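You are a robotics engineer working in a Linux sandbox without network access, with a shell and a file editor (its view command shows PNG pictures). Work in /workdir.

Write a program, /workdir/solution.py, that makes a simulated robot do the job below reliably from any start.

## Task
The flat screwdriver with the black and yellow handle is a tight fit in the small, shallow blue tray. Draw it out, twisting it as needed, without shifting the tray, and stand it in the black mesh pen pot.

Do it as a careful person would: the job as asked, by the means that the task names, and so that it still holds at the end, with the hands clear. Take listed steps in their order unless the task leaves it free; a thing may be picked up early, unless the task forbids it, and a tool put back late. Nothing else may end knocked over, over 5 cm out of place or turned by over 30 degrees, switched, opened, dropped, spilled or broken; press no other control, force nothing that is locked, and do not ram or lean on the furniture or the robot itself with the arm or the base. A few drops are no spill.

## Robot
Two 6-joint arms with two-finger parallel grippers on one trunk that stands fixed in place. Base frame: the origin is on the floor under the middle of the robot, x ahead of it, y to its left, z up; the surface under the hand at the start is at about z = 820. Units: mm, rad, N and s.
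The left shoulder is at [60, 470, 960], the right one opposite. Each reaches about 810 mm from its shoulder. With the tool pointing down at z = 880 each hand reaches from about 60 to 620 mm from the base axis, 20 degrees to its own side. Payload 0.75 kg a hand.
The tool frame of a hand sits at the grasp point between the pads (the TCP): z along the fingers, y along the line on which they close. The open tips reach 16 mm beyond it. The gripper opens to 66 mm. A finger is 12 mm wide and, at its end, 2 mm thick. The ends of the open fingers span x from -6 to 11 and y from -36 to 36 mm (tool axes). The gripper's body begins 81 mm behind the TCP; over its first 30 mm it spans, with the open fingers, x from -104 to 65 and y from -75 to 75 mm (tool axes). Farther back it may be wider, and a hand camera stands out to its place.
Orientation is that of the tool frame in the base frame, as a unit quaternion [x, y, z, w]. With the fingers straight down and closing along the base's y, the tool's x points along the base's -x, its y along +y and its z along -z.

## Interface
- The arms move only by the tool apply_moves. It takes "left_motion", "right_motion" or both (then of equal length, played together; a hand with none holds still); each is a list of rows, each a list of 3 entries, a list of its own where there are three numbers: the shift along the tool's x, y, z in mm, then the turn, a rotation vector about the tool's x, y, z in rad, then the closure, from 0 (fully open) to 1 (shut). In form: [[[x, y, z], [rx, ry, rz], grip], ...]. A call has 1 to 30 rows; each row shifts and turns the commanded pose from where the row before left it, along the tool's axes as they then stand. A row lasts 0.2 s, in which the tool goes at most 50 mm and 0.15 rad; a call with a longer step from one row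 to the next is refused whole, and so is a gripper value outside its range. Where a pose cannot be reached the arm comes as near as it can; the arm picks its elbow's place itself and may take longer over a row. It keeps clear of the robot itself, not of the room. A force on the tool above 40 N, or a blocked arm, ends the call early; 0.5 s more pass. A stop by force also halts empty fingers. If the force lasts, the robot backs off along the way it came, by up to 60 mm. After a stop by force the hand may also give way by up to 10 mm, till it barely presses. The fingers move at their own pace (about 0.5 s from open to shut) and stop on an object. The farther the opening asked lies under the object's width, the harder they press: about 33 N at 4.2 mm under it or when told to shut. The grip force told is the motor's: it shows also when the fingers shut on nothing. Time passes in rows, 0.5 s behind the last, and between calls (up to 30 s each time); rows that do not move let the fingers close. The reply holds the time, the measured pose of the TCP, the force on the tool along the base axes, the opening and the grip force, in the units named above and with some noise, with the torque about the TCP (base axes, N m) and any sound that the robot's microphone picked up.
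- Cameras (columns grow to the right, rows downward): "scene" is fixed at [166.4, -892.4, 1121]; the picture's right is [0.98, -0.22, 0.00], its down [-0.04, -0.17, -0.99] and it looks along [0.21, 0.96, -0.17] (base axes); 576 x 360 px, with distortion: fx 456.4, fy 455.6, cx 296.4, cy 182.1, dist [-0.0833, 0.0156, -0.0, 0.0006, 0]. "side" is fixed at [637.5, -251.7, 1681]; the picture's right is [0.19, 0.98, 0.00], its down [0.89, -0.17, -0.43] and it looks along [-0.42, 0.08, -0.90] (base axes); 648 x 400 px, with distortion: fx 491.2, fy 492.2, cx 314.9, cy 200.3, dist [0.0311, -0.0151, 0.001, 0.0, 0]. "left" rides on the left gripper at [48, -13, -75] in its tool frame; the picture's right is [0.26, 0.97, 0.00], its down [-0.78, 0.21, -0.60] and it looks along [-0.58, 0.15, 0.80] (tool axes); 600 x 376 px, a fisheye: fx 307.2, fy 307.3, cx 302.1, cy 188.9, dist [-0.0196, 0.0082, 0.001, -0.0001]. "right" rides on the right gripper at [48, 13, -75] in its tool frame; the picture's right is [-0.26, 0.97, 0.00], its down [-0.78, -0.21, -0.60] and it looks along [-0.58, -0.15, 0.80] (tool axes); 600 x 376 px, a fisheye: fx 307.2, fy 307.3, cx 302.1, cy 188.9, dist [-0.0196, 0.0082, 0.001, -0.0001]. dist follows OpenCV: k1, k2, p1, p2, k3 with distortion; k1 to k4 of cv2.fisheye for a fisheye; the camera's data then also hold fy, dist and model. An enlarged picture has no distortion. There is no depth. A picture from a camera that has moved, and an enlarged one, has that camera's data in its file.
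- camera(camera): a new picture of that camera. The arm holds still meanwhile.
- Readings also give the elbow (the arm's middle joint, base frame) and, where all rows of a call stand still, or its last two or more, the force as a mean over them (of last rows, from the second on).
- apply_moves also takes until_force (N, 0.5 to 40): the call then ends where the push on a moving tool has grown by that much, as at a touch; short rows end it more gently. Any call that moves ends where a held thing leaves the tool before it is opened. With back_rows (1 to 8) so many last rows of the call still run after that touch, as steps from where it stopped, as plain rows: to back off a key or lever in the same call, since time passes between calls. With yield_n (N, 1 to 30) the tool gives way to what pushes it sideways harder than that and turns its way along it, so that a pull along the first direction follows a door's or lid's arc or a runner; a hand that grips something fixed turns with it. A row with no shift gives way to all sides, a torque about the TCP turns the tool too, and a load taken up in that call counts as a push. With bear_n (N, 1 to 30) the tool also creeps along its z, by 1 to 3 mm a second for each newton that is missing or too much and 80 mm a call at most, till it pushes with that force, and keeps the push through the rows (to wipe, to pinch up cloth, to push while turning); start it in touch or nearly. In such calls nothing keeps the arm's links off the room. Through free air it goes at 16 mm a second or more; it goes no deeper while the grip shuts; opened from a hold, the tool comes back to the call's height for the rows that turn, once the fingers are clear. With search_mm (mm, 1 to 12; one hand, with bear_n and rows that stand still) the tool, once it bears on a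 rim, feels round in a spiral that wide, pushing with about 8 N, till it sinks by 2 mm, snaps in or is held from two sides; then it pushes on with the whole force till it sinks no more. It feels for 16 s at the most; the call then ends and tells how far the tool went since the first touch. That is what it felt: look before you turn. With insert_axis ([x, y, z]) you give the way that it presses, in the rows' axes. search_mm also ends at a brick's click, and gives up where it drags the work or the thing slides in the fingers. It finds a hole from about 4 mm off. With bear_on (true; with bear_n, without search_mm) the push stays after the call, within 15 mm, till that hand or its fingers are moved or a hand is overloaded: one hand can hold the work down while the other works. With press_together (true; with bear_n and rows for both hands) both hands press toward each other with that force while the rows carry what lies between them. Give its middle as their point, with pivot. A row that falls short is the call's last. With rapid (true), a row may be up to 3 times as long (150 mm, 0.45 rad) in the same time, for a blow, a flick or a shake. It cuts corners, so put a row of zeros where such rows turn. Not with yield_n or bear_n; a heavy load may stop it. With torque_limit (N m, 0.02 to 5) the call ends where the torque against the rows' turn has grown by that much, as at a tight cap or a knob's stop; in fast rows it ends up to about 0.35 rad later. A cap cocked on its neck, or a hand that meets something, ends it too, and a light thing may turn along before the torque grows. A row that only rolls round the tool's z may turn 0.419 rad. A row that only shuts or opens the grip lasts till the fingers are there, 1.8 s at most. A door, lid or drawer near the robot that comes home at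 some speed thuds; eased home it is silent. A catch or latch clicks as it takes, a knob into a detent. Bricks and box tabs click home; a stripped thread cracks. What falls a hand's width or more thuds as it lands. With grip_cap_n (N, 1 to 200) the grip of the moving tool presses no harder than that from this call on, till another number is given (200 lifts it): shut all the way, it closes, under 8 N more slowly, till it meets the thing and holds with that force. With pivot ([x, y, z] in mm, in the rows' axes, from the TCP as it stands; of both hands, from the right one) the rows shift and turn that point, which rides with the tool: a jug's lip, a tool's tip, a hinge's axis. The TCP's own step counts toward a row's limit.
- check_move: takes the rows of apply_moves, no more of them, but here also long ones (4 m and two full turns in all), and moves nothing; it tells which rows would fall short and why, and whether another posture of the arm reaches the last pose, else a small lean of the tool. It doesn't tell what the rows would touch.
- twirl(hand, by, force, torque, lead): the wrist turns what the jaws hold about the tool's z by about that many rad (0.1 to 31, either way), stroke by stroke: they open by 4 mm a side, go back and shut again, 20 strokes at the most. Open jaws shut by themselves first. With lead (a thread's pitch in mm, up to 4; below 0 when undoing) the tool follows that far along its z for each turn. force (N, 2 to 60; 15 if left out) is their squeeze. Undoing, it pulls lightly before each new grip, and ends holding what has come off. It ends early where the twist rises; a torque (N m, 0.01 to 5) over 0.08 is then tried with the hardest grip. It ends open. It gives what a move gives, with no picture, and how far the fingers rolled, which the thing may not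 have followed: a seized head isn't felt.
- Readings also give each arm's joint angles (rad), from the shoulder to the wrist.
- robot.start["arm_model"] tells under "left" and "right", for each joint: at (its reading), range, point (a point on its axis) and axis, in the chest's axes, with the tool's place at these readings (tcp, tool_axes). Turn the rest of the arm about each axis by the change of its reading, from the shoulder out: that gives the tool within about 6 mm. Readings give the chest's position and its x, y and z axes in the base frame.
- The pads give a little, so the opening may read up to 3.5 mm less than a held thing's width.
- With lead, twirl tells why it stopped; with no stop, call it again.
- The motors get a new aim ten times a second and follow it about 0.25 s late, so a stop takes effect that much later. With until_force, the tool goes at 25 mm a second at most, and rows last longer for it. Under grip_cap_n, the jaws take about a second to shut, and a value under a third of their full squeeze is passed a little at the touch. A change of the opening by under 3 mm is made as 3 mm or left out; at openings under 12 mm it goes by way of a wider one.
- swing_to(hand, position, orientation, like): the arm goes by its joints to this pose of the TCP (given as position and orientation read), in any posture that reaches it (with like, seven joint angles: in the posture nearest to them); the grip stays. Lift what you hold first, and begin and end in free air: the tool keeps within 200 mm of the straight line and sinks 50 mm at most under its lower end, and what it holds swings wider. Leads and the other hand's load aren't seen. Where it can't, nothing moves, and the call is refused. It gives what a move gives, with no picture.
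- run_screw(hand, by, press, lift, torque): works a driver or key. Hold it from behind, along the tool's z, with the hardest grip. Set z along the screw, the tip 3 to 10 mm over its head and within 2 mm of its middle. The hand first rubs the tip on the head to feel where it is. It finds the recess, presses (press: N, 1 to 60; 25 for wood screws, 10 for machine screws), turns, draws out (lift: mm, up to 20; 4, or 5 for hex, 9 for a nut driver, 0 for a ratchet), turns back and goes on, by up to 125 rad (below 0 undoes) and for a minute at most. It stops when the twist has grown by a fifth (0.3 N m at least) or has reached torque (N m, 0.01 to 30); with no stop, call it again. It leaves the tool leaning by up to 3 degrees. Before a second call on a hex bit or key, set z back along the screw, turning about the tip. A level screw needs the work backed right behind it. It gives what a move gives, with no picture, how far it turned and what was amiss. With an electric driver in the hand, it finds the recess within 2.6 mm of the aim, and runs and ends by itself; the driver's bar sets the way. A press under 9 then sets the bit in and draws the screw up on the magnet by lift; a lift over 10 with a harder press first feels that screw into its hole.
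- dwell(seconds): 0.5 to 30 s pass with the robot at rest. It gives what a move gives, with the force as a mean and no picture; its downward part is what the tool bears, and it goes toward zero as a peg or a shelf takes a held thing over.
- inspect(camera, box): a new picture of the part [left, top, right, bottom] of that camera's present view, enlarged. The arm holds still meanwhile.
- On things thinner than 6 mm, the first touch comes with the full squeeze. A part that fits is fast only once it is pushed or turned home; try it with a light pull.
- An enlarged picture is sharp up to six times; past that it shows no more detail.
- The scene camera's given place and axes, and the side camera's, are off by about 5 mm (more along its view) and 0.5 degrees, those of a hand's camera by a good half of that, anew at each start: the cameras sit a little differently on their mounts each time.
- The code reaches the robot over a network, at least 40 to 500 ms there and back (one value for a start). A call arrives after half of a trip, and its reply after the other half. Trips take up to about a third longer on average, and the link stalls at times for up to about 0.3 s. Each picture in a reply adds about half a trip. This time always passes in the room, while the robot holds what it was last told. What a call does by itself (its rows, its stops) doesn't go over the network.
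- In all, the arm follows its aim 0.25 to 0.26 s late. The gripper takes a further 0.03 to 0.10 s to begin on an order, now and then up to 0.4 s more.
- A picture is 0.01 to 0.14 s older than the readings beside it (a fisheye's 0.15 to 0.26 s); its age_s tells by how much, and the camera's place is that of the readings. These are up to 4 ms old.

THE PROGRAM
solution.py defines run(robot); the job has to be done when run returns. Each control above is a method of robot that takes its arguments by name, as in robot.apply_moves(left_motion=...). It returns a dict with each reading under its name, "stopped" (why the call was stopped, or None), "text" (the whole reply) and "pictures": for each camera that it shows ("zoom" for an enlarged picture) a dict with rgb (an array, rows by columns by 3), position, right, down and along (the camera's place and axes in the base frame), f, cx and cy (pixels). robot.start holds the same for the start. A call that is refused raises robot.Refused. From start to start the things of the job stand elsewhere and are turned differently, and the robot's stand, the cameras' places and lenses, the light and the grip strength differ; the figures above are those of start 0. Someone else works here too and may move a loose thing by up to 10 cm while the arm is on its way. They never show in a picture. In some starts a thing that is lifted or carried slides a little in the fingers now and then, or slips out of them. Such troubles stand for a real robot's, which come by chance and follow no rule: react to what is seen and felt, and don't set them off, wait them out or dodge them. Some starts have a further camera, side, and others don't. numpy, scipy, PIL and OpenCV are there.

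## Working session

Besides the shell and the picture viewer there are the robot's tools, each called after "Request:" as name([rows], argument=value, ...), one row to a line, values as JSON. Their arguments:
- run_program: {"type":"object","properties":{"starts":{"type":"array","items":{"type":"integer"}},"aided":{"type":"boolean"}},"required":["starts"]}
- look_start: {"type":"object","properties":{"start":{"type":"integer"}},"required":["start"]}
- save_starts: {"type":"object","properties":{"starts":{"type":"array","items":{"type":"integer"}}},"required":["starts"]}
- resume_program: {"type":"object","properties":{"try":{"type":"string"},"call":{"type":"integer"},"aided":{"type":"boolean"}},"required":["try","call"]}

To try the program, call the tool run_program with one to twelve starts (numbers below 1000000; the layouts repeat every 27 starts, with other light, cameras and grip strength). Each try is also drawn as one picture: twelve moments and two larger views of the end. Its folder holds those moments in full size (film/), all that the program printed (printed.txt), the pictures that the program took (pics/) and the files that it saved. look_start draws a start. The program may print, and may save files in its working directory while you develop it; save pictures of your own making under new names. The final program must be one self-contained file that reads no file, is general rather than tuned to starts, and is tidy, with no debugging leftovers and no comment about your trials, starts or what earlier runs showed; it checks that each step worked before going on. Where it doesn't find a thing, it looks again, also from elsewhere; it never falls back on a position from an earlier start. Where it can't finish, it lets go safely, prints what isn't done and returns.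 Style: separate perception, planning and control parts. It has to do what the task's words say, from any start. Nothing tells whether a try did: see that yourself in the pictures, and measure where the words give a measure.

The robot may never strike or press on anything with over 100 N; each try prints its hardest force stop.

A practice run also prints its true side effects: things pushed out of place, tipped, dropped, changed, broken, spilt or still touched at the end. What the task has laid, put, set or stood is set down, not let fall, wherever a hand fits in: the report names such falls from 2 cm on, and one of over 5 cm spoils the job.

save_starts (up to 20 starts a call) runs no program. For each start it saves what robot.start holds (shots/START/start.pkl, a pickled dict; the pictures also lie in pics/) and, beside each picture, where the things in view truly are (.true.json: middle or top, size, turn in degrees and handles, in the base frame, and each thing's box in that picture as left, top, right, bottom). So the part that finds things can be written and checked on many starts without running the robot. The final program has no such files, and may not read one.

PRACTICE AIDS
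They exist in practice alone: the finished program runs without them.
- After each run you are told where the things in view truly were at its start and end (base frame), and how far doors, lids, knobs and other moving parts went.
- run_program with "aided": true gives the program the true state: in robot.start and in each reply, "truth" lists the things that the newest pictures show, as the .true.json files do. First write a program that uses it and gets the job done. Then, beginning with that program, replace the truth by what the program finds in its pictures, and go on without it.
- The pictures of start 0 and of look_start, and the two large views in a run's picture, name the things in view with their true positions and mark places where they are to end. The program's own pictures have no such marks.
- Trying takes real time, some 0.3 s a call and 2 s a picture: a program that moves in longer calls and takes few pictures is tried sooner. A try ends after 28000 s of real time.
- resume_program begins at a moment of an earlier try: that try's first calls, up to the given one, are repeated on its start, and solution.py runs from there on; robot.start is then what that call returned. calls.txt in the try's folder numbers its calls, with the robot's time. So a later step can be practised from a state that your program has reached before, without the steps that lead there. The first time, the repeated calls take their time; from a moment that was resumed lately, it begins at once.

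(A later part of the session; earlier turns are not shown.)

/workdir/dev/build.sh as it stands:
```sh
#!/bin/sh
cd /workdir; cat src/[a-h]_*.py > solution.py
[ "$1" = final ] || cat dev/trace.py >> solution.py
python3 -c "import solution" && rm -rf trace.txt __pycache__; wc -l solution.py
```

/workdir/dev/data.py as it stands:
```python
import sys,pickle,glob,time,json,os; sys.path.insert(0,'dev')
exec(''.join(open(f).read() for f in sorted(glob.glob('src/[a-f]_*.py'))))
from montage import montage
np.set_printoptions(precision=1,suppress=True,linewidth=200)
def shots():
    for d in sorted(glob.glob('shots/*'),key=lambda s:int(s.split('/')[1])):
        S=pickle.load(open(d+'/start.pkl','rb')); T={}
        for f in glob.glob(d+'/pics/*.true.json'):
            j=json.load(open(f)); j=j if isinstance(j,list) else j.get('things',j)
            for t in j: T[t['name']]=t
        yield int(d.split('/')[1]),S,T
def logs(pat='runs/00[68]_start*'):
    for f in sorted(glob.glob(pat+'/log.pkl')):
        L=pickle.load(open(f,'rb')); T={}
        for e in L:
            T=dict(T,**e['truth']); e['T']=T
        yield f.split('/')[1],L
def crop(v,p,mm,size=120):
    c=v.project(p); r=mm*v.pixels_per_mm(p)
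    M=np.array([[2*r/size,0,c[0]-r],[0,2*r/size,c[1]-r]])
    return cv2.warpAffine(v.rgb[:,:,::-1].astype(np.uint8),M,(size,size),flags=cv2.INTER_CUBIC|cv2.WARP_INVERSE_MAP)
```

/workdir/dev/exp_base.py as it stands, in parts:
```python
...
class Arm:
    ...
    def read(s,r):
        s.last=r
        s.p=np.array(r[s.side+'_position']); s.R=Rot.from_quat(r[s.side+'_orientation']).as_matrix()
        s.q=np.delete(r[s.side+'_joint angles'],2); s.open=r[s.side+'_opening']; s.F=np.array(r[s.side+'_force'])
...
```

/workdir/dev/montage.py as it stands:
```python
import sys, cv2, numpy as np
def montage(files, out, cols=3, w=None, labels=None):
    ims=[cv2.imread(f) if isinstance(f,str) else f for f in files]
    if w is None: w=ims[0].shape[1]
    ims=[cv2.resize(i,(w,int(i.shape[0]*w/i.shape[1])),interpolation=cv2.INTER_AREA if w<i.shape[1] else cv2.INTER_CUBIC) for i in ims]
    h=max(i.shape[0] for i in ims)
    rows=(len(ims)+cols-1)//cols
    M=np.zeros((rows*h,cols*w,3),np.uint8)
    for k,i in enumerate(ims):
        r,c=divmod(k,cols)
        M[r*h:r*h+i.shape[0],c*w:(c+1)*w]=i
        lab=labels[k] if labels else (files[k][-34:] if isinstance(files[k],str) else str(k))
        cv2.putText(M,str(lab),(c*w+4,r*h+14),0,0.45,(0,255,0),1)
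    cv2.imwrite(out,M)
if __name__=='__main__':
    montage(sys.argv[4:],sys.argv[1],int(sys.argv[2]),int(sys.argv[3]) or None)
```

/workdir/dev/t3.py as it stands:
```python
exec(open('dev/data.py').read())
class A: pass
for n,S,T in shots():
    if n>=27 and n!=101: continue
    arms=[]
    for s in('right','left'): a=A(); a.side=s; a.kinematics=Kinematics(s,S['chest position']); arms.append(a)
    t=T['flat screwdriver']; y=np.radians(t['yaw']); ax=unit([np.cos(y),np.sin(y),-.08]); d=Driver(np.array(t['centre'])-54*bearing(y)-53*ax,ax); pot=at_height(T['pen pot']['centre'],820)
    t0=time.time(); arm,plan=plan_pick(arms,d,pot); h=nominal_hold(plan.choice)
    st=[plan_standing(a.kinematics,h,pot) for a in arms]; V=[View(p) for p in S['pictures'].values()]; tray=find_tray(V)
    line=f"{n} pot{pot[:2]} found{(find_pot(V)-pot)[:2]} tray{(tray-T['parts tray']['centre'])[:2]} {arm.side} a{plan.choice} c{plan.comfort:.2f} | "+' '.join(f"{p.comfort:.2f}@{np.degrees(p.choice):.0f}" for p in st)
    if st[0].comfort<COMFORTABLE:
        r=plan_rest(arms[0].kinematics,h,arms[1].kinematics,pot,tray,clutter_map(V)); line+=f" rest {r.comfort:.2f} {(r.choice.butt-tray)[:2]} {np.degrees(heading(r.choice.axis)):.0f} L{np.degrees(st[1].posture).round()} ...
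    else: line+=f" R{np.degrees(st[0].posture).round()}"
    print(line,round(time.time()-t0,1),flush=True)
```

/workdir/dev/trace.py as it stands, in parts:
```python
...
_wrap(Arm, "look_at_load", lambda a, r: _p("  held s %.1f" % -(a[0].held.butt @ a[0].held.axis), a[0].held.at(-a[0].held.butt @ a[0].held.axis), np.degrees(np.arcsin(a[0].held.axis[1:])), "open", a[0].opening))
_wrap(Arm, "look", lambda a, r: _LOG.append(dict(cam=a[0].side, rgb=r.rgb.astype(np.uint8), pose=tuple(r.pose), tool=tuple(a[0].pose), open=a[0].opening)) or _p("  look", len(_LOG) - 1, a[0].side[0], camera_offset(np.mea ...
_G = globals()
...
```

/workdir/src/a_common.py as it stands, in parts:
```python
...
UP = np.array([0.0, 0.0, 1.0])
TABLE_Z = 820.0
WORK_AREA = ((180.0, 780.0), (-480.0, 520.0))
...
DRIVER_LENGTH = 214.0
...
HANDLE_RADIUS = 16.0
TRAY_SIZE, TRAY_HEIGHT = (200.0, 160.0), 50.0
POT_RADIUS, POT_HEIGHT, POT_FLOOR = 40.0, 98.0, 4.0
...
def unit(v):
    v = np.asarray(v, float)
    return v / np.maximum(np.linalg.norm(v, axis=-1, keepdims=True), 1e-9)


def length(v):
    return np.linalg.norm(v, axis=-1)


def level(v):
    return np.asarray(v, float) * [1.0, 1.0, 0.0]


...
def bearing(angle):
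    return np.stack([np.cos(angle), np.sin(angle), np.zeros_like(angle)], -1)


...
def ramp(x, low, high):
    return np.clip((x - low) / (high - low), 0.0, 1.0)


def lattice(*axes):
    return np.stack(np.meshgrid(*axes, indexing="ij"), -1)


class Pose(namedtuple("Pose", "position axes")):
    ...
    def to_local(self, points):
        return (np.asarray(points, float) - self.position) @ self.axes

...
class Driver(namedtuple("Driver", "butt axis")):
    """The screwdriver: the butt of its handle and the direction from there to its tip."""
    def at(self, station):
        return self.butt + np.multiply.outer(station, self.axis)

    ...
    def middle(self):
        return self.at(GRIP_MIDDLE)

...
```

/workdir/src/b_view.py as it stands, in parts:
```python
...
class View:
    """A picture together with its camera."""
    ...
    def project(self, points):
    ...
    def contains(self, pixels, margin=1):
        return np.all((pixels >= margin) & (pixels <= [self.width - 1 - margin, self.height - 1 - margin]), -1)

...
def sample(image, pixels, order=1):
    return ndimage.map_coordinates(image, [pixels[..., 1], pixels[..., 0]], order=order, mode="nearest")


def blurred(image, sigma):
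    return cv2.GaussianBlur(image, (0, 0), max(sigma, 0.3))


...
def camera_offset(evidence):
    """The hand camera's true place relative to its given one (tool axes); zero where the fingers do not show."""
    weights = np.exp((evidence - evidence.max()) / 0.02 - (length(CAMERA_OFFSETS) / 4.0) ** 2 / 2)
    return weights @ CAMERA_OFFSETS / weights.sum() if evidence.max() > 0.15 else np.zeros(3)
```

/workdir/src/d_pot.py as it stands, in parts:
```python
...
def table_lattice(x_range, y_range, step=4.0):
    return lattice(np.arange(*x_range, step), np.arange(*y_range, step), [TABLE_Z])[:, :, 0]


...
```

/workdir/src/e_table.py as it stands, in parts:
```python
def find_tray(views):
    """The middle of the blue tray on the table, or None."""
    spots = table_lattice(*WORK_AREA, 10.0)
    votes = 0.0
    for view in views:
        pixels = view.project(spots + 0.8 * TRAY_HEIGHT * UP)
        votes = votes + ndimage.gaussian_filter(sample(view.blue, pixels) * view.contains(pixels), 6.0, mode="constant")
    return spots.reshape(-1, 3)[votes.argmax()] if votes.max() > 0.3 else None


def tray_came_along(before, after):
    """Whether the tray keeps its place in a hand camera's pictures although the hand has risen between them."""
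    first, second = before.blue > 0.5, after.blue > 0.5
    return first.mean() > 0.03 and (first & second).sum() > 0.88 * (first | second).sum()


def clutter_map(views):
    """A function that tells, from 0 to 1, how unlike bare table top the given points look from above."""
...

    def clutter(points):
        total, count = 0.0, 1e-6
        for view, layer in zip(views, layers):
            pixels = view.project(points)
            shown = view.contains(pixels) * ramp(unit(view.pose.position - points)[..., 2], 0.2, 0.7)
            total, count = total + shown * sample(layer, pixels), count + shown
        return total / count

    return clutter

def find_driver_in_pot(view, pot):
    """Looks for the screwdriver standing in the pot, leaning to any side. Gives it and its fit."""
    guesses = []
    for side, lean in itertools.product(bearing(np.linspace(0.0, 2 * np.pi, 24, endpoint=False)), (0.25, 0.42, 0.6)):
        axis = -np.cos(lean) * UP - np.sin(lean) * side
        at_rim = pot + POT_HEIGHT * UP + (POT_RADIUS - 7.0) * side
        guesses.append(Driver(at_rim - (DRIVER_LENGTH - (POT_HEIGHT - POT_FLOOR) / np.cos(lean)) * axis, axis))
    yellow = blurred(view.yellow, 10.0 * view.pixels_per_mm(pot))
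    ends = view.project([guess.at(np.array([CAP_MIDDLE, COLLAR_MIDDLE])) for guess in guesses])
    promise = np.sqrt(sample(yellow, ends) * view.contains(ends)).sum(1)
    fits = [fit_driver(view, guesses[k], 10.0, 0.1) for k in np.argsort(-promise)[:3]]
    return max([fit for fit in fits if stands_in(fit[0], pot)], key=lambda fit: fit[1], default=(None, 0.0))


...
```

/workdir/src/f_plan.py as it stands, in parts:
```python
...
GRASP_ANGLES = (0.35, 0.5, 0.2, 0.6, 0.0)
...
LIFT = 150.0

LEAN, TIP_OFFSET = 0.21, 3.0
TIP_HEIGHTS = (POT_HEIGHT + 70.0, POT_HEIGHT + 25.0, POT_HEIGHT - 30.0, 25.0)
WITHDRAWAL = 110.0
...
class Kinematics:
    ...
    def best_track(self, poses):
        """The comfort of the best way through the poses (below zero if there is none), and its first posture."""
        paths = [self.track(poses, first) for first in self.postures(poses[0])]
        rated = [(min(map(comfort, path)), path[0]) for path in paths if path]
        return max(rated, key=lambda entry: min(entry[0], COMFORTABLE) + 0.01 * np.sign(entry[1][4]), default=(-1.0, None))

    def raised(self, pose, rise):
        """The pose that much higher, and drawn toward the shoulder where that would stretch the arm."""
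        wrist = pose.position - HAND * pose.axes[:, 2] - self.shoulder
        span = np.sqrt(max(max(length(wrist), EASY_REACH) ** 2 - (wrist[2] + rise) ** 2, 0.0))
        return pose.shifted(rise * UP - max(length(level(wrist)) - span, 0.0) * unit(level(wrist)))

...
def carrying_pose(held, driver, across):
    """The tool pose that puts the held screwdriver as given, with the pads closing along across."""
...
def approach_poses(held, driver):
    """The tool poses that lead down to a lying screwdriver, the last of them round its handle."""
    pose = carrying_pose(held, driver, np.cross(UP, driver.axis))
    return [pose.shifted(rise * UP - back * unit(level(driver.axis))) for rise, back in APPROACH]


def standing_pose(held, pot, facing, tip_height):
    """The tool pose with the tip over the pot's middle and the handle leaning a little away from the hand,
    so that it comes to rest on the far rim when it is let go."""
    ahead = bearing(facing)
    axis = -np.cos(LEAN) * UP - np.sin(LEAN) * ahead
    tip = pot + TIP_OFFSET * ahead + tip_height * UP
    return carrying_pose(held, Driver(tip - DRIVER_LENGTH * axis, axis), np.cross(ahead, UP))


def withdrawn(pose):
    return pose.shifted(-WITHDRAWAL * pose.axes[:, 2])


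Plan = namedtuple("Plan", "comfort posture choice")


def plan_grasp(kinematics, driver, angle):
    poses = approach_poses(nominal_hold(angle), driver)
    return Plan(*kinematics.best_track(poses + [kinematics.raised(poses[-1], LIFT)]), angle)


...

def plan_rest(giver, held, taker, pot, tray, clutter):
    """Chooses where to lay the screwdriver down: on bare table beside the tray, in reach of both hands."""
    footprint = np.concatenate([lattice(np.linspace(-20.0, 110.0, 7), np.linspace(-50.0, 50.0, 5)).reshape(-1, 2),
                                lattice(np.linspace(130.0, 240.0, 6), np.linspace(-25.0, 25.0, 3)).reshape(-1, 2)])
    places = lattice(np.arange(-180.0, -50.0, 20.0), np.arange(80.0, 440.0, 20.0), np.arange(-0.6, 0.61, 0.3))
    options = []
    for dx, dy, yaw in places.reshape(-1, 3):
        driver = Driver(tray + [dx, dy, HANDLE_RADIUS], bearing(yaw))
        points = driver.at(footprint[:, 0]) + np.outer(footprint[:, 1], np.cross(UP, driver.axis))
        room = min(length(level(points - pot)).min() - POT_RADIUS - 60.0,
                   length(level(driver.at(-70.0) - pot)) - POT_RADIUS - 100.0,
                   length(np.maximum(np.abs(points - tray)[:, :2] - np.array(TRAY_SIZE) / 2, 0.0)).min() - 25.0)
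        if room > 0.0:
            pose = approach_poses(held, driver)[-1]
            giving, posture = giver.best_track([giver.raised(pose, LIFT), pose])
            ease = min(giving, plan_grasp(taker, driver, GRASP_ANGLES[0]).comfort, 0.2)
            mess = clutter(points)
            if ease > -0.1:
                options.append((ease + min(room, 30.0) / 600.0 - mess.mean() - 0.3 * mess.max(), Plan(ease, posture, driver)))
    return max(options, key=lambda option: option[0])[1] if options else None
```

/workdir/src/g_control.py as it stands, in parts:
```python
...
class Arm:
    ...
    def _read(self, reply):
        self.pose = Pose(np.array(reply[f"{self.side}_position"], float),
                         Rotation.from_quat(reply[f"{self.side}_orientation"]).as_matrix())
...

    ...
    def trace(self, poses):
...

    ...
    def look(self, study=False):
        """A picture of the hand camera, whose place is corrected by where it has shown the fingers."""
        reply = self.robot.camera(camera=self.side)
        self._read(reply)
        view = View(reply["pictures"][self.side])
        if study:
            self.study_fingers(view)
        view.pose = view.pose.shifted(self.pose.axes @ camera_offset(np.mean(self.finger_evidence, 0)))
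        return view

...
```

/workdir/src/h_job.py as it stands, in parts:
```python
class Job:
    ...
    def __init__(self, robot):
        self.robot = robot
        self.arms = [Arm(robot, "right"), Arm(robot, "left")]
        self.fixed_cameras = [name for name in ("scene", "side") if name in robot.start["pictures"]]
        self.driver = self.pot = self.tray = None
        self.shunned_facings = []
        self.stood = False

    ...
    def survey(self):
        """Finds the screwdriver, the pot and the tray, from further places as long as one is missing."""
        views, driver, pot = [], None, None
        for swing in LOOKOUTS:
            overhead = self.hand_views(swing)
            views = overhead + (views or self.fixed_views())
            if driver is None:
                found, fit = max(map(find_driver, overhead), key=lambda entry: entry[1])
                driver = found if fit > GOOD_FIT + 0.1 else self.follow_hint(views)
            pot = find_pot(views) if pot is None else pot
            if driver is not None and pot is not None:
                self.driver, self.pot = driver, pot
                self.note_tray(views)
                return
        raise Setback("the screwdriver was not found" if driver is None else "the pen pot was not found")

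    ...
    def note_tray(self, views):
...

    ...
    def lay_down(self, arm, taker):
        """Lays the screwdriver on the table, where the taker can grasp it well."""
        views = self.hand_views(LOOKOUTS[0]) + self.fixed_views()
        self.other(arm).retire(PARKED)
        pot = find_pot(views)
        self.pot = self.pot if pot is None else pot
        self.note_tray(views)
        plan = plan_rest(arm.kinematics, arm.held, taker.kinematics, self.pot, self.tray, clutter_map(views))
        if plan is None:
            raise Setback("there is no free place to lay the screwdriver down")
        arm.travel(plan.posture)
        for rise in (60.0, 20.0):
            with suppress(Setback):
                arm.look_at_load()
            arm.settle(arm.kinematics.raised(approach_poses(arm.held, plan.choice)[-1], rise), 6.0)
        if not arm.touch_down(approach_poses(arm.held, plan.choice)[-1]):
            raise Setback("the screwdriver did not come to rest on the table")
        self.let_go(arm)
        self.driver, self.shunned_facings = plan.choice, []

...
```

View /workdir/dev/m1.png

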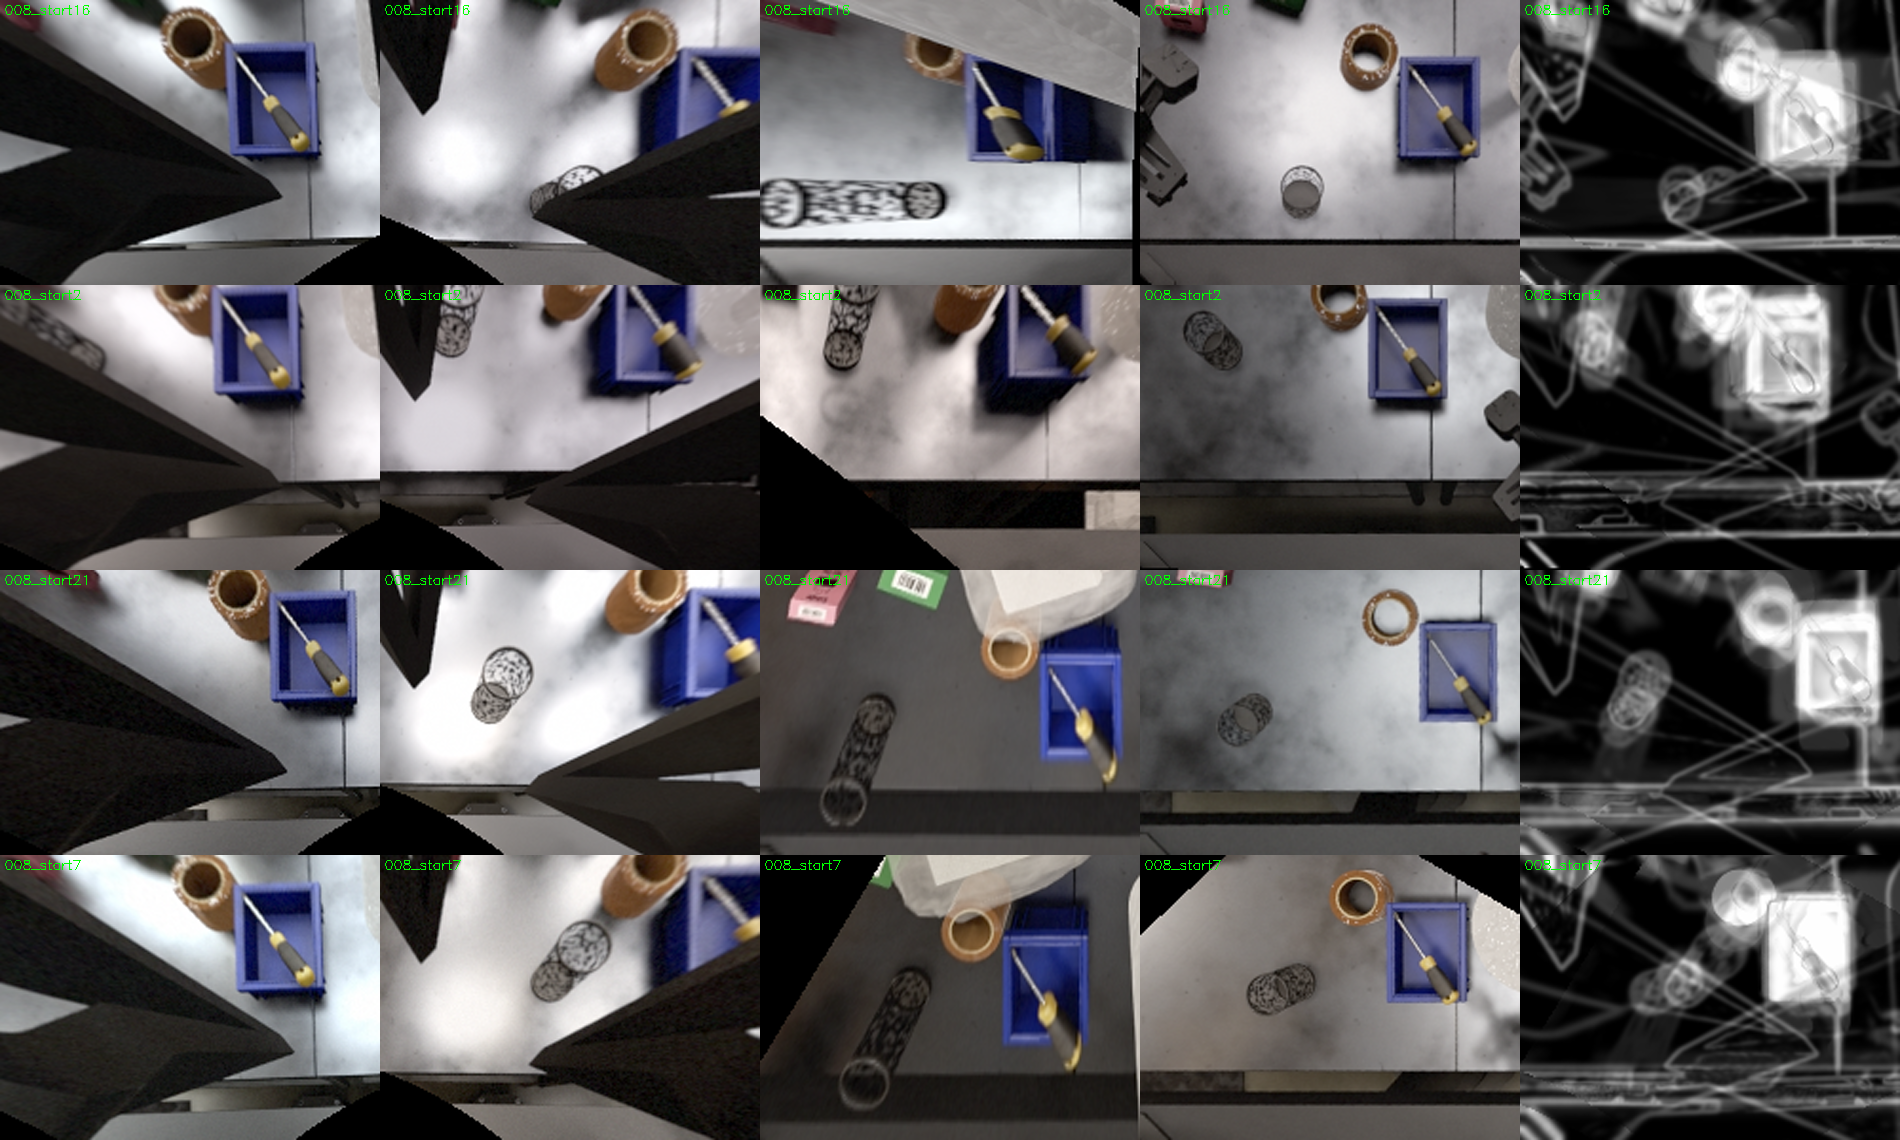

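```bash
cd /workdir && python3 - <<'E'
s=open('src/e_table.py').read()
a=s.index('def find_tray'); b=s.index('def tray_came_along')
s=s[:a]+'''def from_above(view, points, layer):
    """A layer's values at the points, and their weights: the more steeply a point is seen, the more it counts."""
    pixels = view.project(points)
    return sample(layer, pixels), view.contains(pixels) * ramp(unit(view.pose.position - points)[..., 2], 0.1, 0.8) ** 2


def find_tray(views):
    """The middle of the blue tray on the table, or None."""
    spots = table_lattice(*WORK_AREA, 8.0)
    blue, weight = np.moveaxis([from_above(view, spots + 0.8 * TRAY_HEIGHT * UP, view.blue) for view in views], 1, 0)
    patches, count = ndimage.label(ndimage.binary_closing((blue * weight).sum(0) > 0.35 * weight.sum(0) + 0.01, iterations=3))
    tray = max((spots[patches == k + 1] for k in range(count)), key=len, default=[])
    return np.percentile(tray, [8, 92], axis=0).mean(0) if len(tray) > 150 else None


def find_table_edge(views):
    """The x at which the table begins: a long straight step from the dark gap up to its top."""
    spots = table_lattice((140.0, 420.0), (-260.0, 320.0))
    profile = 0.0
    for view in views:
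        shade, weight = from_above(view, spots, blurred(view.shade, 0.8))
        step = ramp(np.roll(shade, -2, 0) - np.roll(shade, 2, 0), 0.1, 0.3) * (weight > 0)
        profile = profile + ndimage.maximum_filter1d(step[2:-2], 5, axis=0).mean(1)
    return spots[2:-2, 0, 0][profile > 0.8 * profile.max()].max()


'''+s[b:]
a=s.index('    def clutter(points)'); b=s.index('def find_driver_in_pot')
s=s[:a]+'''    def clutter(points):
        values, weights = np.moveaxis([from_above(view, points, layer) for view, layer in zip(views, layers)], 1, 0)
        return (values * weights).sum(0) / (weights.sum(0) + 1e-6)

    return clutter


'''+s[b:]
open('src/e_table.py','w').write(s)
s=open('src/f_plan.py').read()
a=s.index('def plan_rest')
s=s[:a]+'''def plan_rest(giver, held, taker, table):
    """Chooses where to lay the screwdriver down: on bare table, in easy reach of both hands."""
    fingers = lattice(np.linspace(-10.0, 105.0, 6), np.linspace(-50.0, 50.0, 5)).reshape(-1, 2)
    blade = lattice(np.linspace(125.0, 225.0, 6), [-12.0, 12.0]).reshape(-1, 2)
    body = lattice(np.linspace(-110.0, 70.0, 6), [-80.0, 0.0, 80.0]).reshape(-1, 2)
    options = []
    for x, y, yaw in lattice(table.edge + np.arange(35.0, 160.0, 20.0), np.arange(-200.0, 201.0, 20.0),
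                             np.arange(-0.6, 0.61, 0.2)).reshape(-1, 3):
        driver = Driver(np.array([x, y, TABLE_Z + HANDLE_RADIUS]), bearing(yaw))
        low, high = (driver.at(part[:, 0]) + np.outer(part[:, 1], np.cross(UP, driver.axis))
                     for part in (np.vstack([fingers, blade]), body))
        room = min(length(level(np.vstack([low, high]) - table.pot)).min() - POT_RADIUS,
                   length(np.maximum(np.abs(low - table.tray)[:, :2] - np.array(TRAY_SIZE) / 2, 0.0)).min(),
                   x - table.edge - 10.0)
        if room > 15.0:
            pose = approach_poses(held, driver)[-1]
            giving, posture = giver.best_track([giver.raised(pose, LIFT), pose])
            ease = min(giving, plan_grasp(taker, driver, GRASP_ANGLES[0]).comfort, 0.18) if posture is not None else -1.0
            if ease > -0.1:
                mess = table.clutter(low)
                options.append((ease + min(room, 50.0) / 250.0 - mess.mean() - 0.2 * mess.max(), Plan(ease, posture, driver)))
    return max(options, key=lambda option: option[0])[1] if options else None


'''
s=s.replace('''Plan = namedtuple("Plan", "comfort posture choice")
''','''Plan = namedtuple("Plan", "comfort posture choice")
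Table = namedtuple("Table", "edge tray pot clutter")
''')
s=s.replace("LEAN, TIP_OFFSET = 0.21, 3.0\nTIP_HEIGHTS = (POT_HEIGHT + 70.0, POT_HEIGHT + 25.0, POT_HEIGHT - 30.0, 25.0)","LEAN, TIP_OFFSET = 0.21, 3.0\nTIP_HEIGHTS = (POT_HEIGHT + 55.0, POT_HEIGHT + 22.0, POT_HEIGHT - 30.0, 25.0)")
a=s.index('def standing_pose'); b=s.index('def withdrawn')
s=s[:a]+'''def standing_pose(held, pot, facing, tip_height):
    """The tool pose with the tip over the pot's middle. The deeper the tip, the more the handle leans away
    from the hand, so that the blade is close to the far rim and comes to rest on it when it is let go."""
    ahead = bearing(facing)
    lean_to_see = np.clip(0.4 - np.arcsin(held.axis[2]), 0.0, LEAN)
    lean = max(LEAN * ramp(tip_height, TIP_HEIGHTS[0], TIP_HEIGHTS[-1]), lean_to_see)
    axis = -np.cos(lean) * UP - np.sin(lean) * ahead
    tip = pot + TIP_OFFSET * ahead + tip_height * UP
    return carrying_pose(held, Driver(tip - DRIVER_LENGTH * axis, axis), np.cross(ahead, UP))


'''+s[b:]
open('src/f_plan.py','w').write(s)
s=open('src/h_job.py').read()
s=s.replace('''        plan = plan_rest(arm.kinematics, arm.held, taker.kinematics, self.pot, self.tray, clutter_map(views))
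''','''        table = Table(self.table_edge, self.tray, self.pot, clutter_map(views))
        plan = plan_rest(arm.kinematics, arm.held, taker.kinematics, table)
''').replace("self.driver = self.pot = self.tray = None","self.driver = self.pot = self.tray = self.table_edge = None").replace("self.driver, self.pot = driver, pot\n","self.driver, self.pot, self.table_edge = driver, pot, find_table_edge(views)\n")
open('src/h_job.py','w').write(s)
s=open('dev/t3.py').read()
s=s.replace("pot,tray,clutter_map(V))","Table(find_table_edge(V),tray,pot,clutter_map(V)))").replace("{arm.side} a","edge{find_table_edge(V)-T['parts tray']['centre'][0]+260:.0f} {arm.side} a").replace("(r.choice.butt-tray)[:2]","(r.choice.butt-T['parts tray']['centre'])[:2]")
open('dev/t3.py','w').write(s)
E
python3 dev/t3.py; cat > dev/t4.py <<'E'
exec(open('dev/data.py').read())
for n,L in logs('runs/008_start*'):
    V=[View(e['pic']) for e in L if e['tag']=='survey']; c=np.array(L[3]['T']['parts tray']['centre'])
    print(n,find_table_edge(V)-c[0]+260,find_table_edge(V[:3])-c[0]+260,(find_tray(V)-c)[:2],(find_tray(V[:3])-c)[:2],(find_tray(V[1:3]) is not None and (find_tray(V[1:3])-c)[:2]))
E
python3 dev/t4.py
```

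```text
0 pot[380. -60.] found[-3.9  3. ] tray[-10.   0.] edge206 right a0.35 c0.50 | 0.35@0 0.27@-36 R[ 71.  15.  80. -67.  70. -94.] 2.4
1 pot[341.  37.] found[-15.8   1.6] tray[-2.  4.] edge198 right a0.35 c0.50 | 0.31@27 0.31@0 R[  74.   17.   76.  -63.   50. -106.] 2.4
2 pot[562. 270.] found[0.7 7.6] tray[-10.  12.] edge14 right a0.35 c0.14 | -1.00@-1 0.37@7 rest 0.14 [-211.  140.] 23 L[  34.    7.   90.  -64.   42. -105.] 2.6
4 pot[362. 143.] found[-9.1  5. ] tray[-4.  4.] edge16 right a0.35 c0.41 | 0.11@58 0.53@-1 R[  66.   32.   53.  -15.   29. -164.] 2.5
5 pot[419. 321.] found[-0.8 -4.3] tray[-8.  0.] edge12 right a0.35 c0.27 | -1.00@3 0.34@6 rest 0.14 [-193.  160.] 34 L[ 43. -20. 120. -68.  48. -98.] 2.6
6 pot[362. 141.] found[-2.  -3.2] tray[ 0. -4.] edge16 right a0.35 c0.41 | 0.11@58 0.53@-2 R[  66.   31.   54.  -15.   29. -164.] 2.5
7 pot[428. 120.] found[-5.2 -3.5] tray[0. 2.] edge16 right a0.35 c0.35 | 0.05@52 0.41@2 rest 0.14 [-209.  190.] -11 L[ 62.   9.  87. -68.  64. -94.] 3.9
9 pot[495. -11.] found[6.2 6.8] tray[-2. -4.] edge18 right a0.35 c0.31 | 0.23@24 0.20@-31 R[  55.   24.   66.  -51.   38. -123.] 3.5
10 pot[456. -46.] found[-4.7  6.9] tray[0. 0.] edge12 right a0.35 c0.41 | 0.31@13 0.20@-35 R[  60.   17.   76.  -62.   50. -106.] 3.0
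11 pot[534. 301.] found[-4.2  5.7] tray[ 2.  23.7] edge14 right a0.35 c0.14 | -1.00@1 0.37@9 rest 0.14 [-211.  140.] 23 L[  33.    0.   99.  -66.   43. -102.] 3.3
12 pot[503. 185.] found[-1.6 -4.5] tray[-2. 12.] edge22 right a0.35 c0.50 | -1.00@-1 0.44@2 rest 0.14 [-123.  240.] 0 L[  47.    7.   90.  -66.   50. -100.] 4.4
13 pot[465. 112.] found[ 1.9 -3.8] tray[ 2. -8.] edge18 right a0.35 c0.50 | -0.04@49 0.38@-1 rest 0.15 [-187.  220.] -23 L[ 57.  12.  83. -66.  56. -99.] 5.2
14 pot[526. 134.] found[-5.5 -4.2] tray[-6. -2.] edge-2 right a0.35 c0.44 | -1.00@1 0.33@-1 rest 0.18 [-207.  170.] 11 L[  49.   16.   78.  -63.   50. -105.] 5.0
15 pot[425. -11.] found[ -2.2 -10.9] tray[-4. -6.] edge24 right a0.35 c0.35 | 0.33@23 0.30@-30 R[  63.   16.   78.  -60.   43. -110.] 3.0
16 pot[275. 107.] found[ 2.8 -5.6] tray[2. 6.] edge22 right a0.35 c0.44 | 0.28@47 0.51@-2 R[  78.   20.   72.  -53.   37. -120.] 3.6
17 pot[542.  60.] found[1.6 7.2] tray[10.  -2.3] edge18 right a0.35 c0.24 | -0.11@42 0.23@-17 rest 0.14 [-207.  170.] -11 L[  49.   24.   66.  -51.   38. -123.] 3.1
19 pot[484.  43.] found[ 5.3 -8. ] tray[ 2.  -0.3] edge22 right a0.35 c0.31 | 0.17@39 0.29@-22 R[  55.   28.   59.  -30.   30. -148.] 3.5
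21 pot[407. 213.] found[-6.4 -5.4] tray[ 4. -4.] edge12 right a0.35 c0.41 | -1.00@0 0.49@-2 rest 0.14 [-173.  220.] 0 L[ 56. -10. 110. -69.  53. -94.] 4.3
22 pot[520. 191.] found[-15.6   5. ] tray[-12.  -4.] edge12 right a0.35 c0.41 | -1.00@-2 0.37@-3 rest 0.14 [-173.  240.] 11 L[  44.    7.   91.  -64.   42. -105.] 4.6
23 pot[351.  89.] found[1.5 0. ] tray[-2. -6.] edge206 right a0.35 c0.44 | 0.24@40 0.44@-1 R[  71.   23.   67.  -51.   38. -122.] 4.5
24 pot[409.  51.] found[-5.3 -1.7] tray[-6.  0.] edge10 right a0.35 c0.50 | 0.24@33 0.33@-4 R[  65.   22.   68.  -51.   38. -122.] 4.8
25 pot[350.  80.] found[-3.   3.4] tray[-2. -2.] edge206 right a0.35 c0.44 | 0.26@39 0.42@-2 R[  71.   21.   70.  -52.   37. -121.] 4.2
26 pot[401.  -9.] found[6. 1.] tray[26.  2.] edge14 right a0.35 c0.44 | 0.33@19 0.33@-26 R[  67.   16.   78.  -63.   50. -105.] 2.4
101 pot[468. 170.] found[5.5 3.4] tray[-22.   6.] edge18 right a0.35 c0.24 | -1.00@0 0.48@-2 rest 0.12 [-207.  190.] -11 L[ 52.   3.  95. -67.  50. -98.] 2.6
008_start0 18.0 18.0 [2. 4.] [6. 4.] [-14. -53.]
008_start1 10.0 -10.0 [-10.   0.] [6. 4.] [18.  4.]
008_start12 22.0 26.0 [6. 4.] [ 8.6 29.4] [-2. 44.]
008_start14 -2.0 -6.0 [-2.3 -6. ] [10. -6.] [38. -6.]
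008_start16 14.0 14.0 [ 4.6 10. ] [10. 18.] [  2. -26.]
008_start17 18.0 22.0 [ 6. -2.] [14. 22.] [-2.  2.]
008_start2 14.0 14.0 [-10.  16.] [-10.   29.1] [-6. 44.]
008_start21 12.0 12.0 [ 0. -4.] [ 8. -4.] [ 0. 20.]
008_start5 8.0 4.0 [-12.  -8.] [-12.   0.] [0. 4.]
008_start7 12.0 8.0 [-8.  6.] [20.  6.] [ 36. -14.]
```

```bash
cd /workdir && python3 - <<'E'
s=open('src/e_table.py').read()
a=s.index('def find_table_edge'); b=s.index('def tray_came_along')
s=s[:a]+'''def find_table_edge(views, tray):
    """The x at which the table begins, on this side of the tray: a long straight step from a dark gap up to its top."""
    spots = table_lattice((140.0, max(tray[0] - TRAY_SIZE[0] / 2, 200.0)), (-260.0, 320.0))
    profile = 0.0
    for view in views:
        shade, weight = from_above(view, spots, blurred(view.shade, 0.8))
        step = ramp(np.roll(shade, -2, 0) - np.roll(shade, 2, 0), 0.08, 0.25) * (weight > 0)
        profile = profile + ndimage.maximum_filter1d(step[2:-2], 3, axis=0).mean(1) ** 2
    profile = ndimage.gaussian_filter1d(profile, 1.5)
    return spots[2:-2, 0, 0][(profile * np.linspace(1.0, 1.4, len(profile))).argmax()]


'''+s[b:]
open('src/e_table.py','w').write(s)
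s=open('src/h_job.py').read()
s=s.replace('''self.driver, self.pot, self.table_edge = driver, pot, find_table_edge(views)
                self.note_tray(views)
''','''self.driver, self.pot = driver, pot
                self.note_tray(views)
                self.table_edge = find_table_edge(views, self.tray)
''')
open('src/h_job.py','w').write(s)
s=open('src/f_plan.py').read()
s=s.replace("np.arange(35.0, 160.0, 20.0)","np.arange(45.0, 170.0, 20.0)").replace("x - table.edge - 10.0)","x - table.edge - 20.0)")
open('src/f_plan.py','w').write(s)
E
sed -i 's/find_table_edge(V)/find_table_edge(V,tray)/g' dev/t3.py
cat > dev/t4.py <<'E'
exec(open('dev/data.py').read())
o=[]
for n,L in logs('runs/008_start*'):
    V=[View(e['pic']) for e in L if e['tag']=='survey']; c=np.array(L[3]['T']['parts tray']['centre'])
    o.append([find_table_edge(W,c)-c[0]+260 for W in (V,V[:3],V[:2])])
print(np.array(o).T); o=[]
for n,S,T in shots():
    V=[View(p) for p in S['pictures'].values()]; c=np.array(T['parts tray']['centre']); o.append(find_table_edge(V,c)-c[0]+260)
print(np.array(o))
E
python3 dev/t4.py; dev/build.sh
```

```text
[[  2.  10.  10.  -6.   6.   6.   2.  -4.  -4.   0.]
 [  2. -26.  14. -14.   2.   6.   2.   0.  -4.  -4.]
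 [-26.  70. -22. -10.   2.   6.  22.   8.  -8.   0.]]
[  2.  14.  -2.   8.   0.  -4.   4.   6.  -4.  -2.  10.   6.  -2.   8.   6.  10.  10.  -4.   0.  10.   2.   6.  26.  10.   6.   4. -12.  26.   6. -10.   6.   2. -10.   4.   8.   8.   4.   6.   4.
  -2.   2.  10.]
1184 solution.py
```

Request:
run_program(starts=[0,12,2])

```text
start 0: the program crashed; ended at 5 s after 3 calls; force stops 0; side effects: none; picture: runs/009_start0/film.png
truly, at the start (base frame, mm): flat screwdriver middle [443.0, -217.0, 880.0], turned 35.0 degrees; desk pen pot top [380.0, -60.0, 824.0], turned 89.0 degrees; parts tray middle [450.0, -220.0, 845.0], turned 0.0 degrees; pen pot middle [380.0, -60.0, 869.0], turned 89.0 degrees; film roll middle [540.0, -480.0, 990.0], turned 0.0 degrees; tape roll middle [560.0, -80.0, 844.0], turned 0.0 degrees
truly, at the end (base frame, mm): flat screwdriver middle [443.0, -217.0, 880.0], turned 35.0 degrees; desk pen pot top [380.0, -60.0, 824.0], turned 89.0 degrees; parts tray middle [450.0, -220.0, 845.0], turned 0.0 degrees; pen pot middle [380.0, -60.0, 869.0], turned 89.0 degrees; tape roll middle [560.0, -80.0, 844.0], turned 0.0 degrees; film roll middle [540.0, -480.0, 990.0], turned 0.0 degrees
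Traceback (most recent call last):
  File "solution.py", line 1140, in run
    if job.next_step():
       ~~~~~~~~~~~~~^^
  File "solution.py", line 909, in next_step
    self.survey()
    ~~~~~~~~~~~^^
  File "solution.py", line 1167, in g
    try: return f(*a, **k)
                ~^^^^^^^^^
  File "solution.py", line 936, in survey
    overhead = self.hand_views(swing)
  File "solution.py", line 929, in hand_views
    views.append(arm.look(study=len(arm.finger_evidence) < 2))
                 ~~~~~~~~^^^^^^^^^^^^^^^^^^^^^^^^^^^^^^^^^^^^
  File "solution.py", line 1160, in g
    r = f(*a, **k); show(a, r); return r
  File "solution.py", line 854, in look
    self._read(reply)
    ~~~~~~~~~~^^^^^^^
  File "solution.py", line 749, in _read
    self.pose = Pose(np.array(reply[f"{self.side}_position"], float),
                              ~~~~~^^^^^^^^^^^^^^^^^^^^^^^^^
KeyError: 'right_position'

start 12: the program crashed; ended at 5 s after 3 calls; force stops 0; side effects: none; picture: runs/009_start12/film.png
truly, at the start (base frame, mm): flat screwdriver middle [443.0, -217.0, 880.0], turned 35.0 degrees; desk pen pot top [503.0, 185.0, 824.0], turned -32.0 degrees; parts tray middle [450.0, -220.0, 845.0], turned 0.0 degrees; pen pot middle [503.0, 185.0, 869.0], turned -32.0 degrees; tape roll middle [560.0, -80.0, 844.0], turned 0.0 degrees; film roll middle [540.0, -480.0, 990.0], turned 0.0 degrees; soap box middle [650.0, 300.0, 850.0], turned 80.0 degrees; tea box middle [720.0, 100.0, 855.0], turned 70.0 degrees
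truly, at the end (base frame, mm): flat screwdriver middle [443.0, -217.0, 880.0], turned 35.0 degrees; desk pen pot top [503.0, 185.0, 824.0], turned -32.0 degrees; parts tray middle [450.0, -220.0, 845.0], turned 0.0 degrees; pen pot middle [503.0, 185.0, 869.0], turned -32.0 degrees; tape roll middle [560.0, -80.0, 844.0], turned 0.0 degrees; film roll middle [540.0, -480.0, 990.0], turned 0.0 degrees; soap box middle [650.0, 300.0, 850.0], turned 80.0 degrees; tea box middle [720.0, 100.0, 855.0], turned 70.0 degrees
Traceback (most recent call last):
  File "solution.py", line 1140, in run
    if job.next_step():
       ~~~~~~~~~~~~~^^
  File "solution.py", line 909, in next_step
    self.survey()
    ~~~~~~~~~~~^^
  File "solution.py", line 1167, in g
    try: return f(*a, **k)
                ~^^^^^^^^^
  File "solution.py", line 936, in survey
    overhead = self.hand_views(swing)
  File "solution.py", line 929, in hand_views
    views.append(arm.look(study=len(arm.finger_evidence) < 2))
                 ~~~~~~~~^^^^^^^^^^^^^^^^^^^^^^^^^^^^^^^^^^^^
  File "solution.py", line 1160, in g
    r = f(*a, **k); show(a, r); return r
  File "solution.py", line 854, in look
    self._read(reply)
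    ~~~~~~~~~~^^^^^^^
  File "solution.py", line 749, in _read
    self.pose = Pose(np.array(reply[f"{self.side}_position"], float),
                              ~~~~~^^^^^^^^^^^^^^^^^^^^^^^^^
KeyError: 'right_position'

start 2: the program crashed; ended at 8 s after 3 calls; force stops 0; side effects: none; picture: runs/009_start2/film.png
truly, at the start (base frame, mm): flat screwdriver middle [543.0, -117.0, 880.0], turned 35.0 degrees; desk pen pot top [562.0, 270.0, 824.0], turned -54.0 degrees; parts tray middle [550.0, -120.0, 845.0], turned 0.0 degrees; pen pot middle [562.0, 270.0, 869.0], turned -54.0 degrees; soap box middle [600.0, -760.0, 850.0], turned 5.0 degrees; tape roll middle [660.0, 20.0, 844.0], turned 0.0 degrees; tea box middle [630.0, -900.0, 855.0], turned -20.0 degrees; film roll middle [640.0, -380.0, 990.0], turned 0.0 degrees; soap box middle [750.0, 400.0, 850.0], turned 80.0 degrees
truly, at the end (base frame, mm): flat screwdriver middle [543.0, -117.0, 880.0], turned 35.0 degrees; desk pen pot top [562.0, 270.0, 824.0], turned -54.0 degrees; parts tray middle [550.0, -120.0, 845.0], turned 0.0 degrees; pen pot middle [562.0, 270.0, 869.0], turned -54.0 degrees; tape roll middle [660.0, 20.0, 844.0], turned 0.0 degrees; soap box middle [750.0, 400.0, 850.0], turned 80.0 degrees; film roll middle [640.0, -380.0, 990.0], turned 0.0 degrees
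Traceback (most recent call last):
  File "solution.py", line 1140, in run
    if job.next_step():
       ~~~~~~~~~~~~~^^
  File "solution.py", line 909, in next_step
    self.survey()
    ~~~~~~~~~~~^^
  File "solution.py", line 1167, in g
    try: return f(*a, **k)
                ~^^^^^^^^^
  File "solution.py", line 936, in survey
    overhead = self.hand_views(swing)
  File "solution.py", line 929, in hand_views
    views.append(arm.look(study=len(arm.finger_evidence) < 2))
                 ~~~~~~~~^^^^^^^^^^^^^^^^^^^^^^^^^^^^^^^^^^^^
  File "solution.py", line 1160, in g
    r = f(*a, **k); show(a, r); return r
  File "solution.py", line 854, in look
    self._read(reply)
    ~~~~~~~~~~^^^^^^^
  File "solution.py", line 749, in _read
    self.pose = Pose(np.array(reply[f"{self.side}_position"], float),
                              ~~~~~^^^^^^^^^^^^^^^^^^^^^^^^^
KeyError: 'right_position'
```

```bash
cd /workdir && python3 - <<'E'
s=open('src/g_control.py').read()
s=s.replace('''        reply = self.robot.camera(camera=self.side)
        self._read(reply)
        view = View(reply["pictures"][self.side])
''','''        self._read(self.robot.dwell(seconds=0.5))
        view = View(self.robot.camera(camera=self.side)["pictures"][self.side])
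''')
open('src/g_control.py','w').write(s)
s=open('dev/trace.py').read()
s=s.replace('camera_offset(np.mean(a[0].finger_evidence, 0))))','camera_offset(np.mean(a[0].finger_evidence, 0)), a[0].pose.to_local(r.pose.position) - camera_offset(np.mean(a[0].finger_evidence, 0))))')
open('dev/trace.py','w').write(s)
E
dev/build.sh
```

```text
1183 solution.py
```

Request:
run_program(starts=[0,12])

```text
start 0: the program ran to its end; ended at 117 s after 73 calls; force stops 0; side effects: none; picture: runs/010_start0/film.png
truly, at the start (base frame, mm): flat screwdriver middle [443.0, -217.0, 880.0], turned 35.0 degrees; desk pen pot top [380.0, -60.0, 824.0], turned 89.0 degrees; parts tray middle [450.0, -220.0, 845.0], turned 0.0 degrees; pen pot middle [380.0, -60.0, 869.0], turned 89.0 degrees; film roll middle [540.0, -480.0, 990.0], turned 0.0 degrees; tape roll middle [560.0, -80.0, 844.0], turned 0.0 degrees
truly, at the end (base frame, mm): flat screwdriver middle [408.0, -64.0, 922.0], turned 164.0 degrees; desk pen pot top [378.0, -60.0, 824.0], turned 89.0 degrees; parts tray middle [450.0, -221.0, 845.0], turned 1.0 degrees; film roll middle [540.0, -480.0, 990.0], turned 0.0 degrees; pen pot middle [378.0, -60.0, 869.0], turned 89.0 degrees
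Done: the screwdriver stands in the pen pot.

start 12: the program ran to its end; ended at 166 s after 131 calls; force stops 0; side effects: none; picture: runs/010_start12/film.png
truly, at the start (base frame, mm): flat screwdriver middle [443.0, -217.0, 880.0], turned 35.0 degrees; desk pen pot top [503.0, 185.0, 824.0], turned -32.0 degrees; parts tray middle [450.0, -220.0, 845.0], turned 0.0 degrees; pen pot middle [503.0, 185.0, 869.0], turned -32.0 degrees; tape roll middle [560.0, -80.0, 844.0], turned 0.0 degrees; film roll middle [540.0, -480.0, 990.0], turned 0.0 degrees; soap box middle [650.0, 300.0, 850.0], turned 80.0 degrees; tea box middle [720.0, 100.0, 855.0], turned 70.0 degrees
truly, at the end (base frame, mm): flat screwdriver middle [531.0, 184.0, 922.0], turned 161.0 degrees; desk pen pot top [501.0, 186.0, 824.0], turned -32.0 degrees; parts tray middle [449.0, -220.0, 845.0], turned 0.0 degrees; film roll middle [540.0, -480.0, 990.0], turned 0.0 degrees; pen pot middle [501.0, 186.0, 869.0], turned -32.0 degrees
Done: the screwdriver stands in the pen pot.
```

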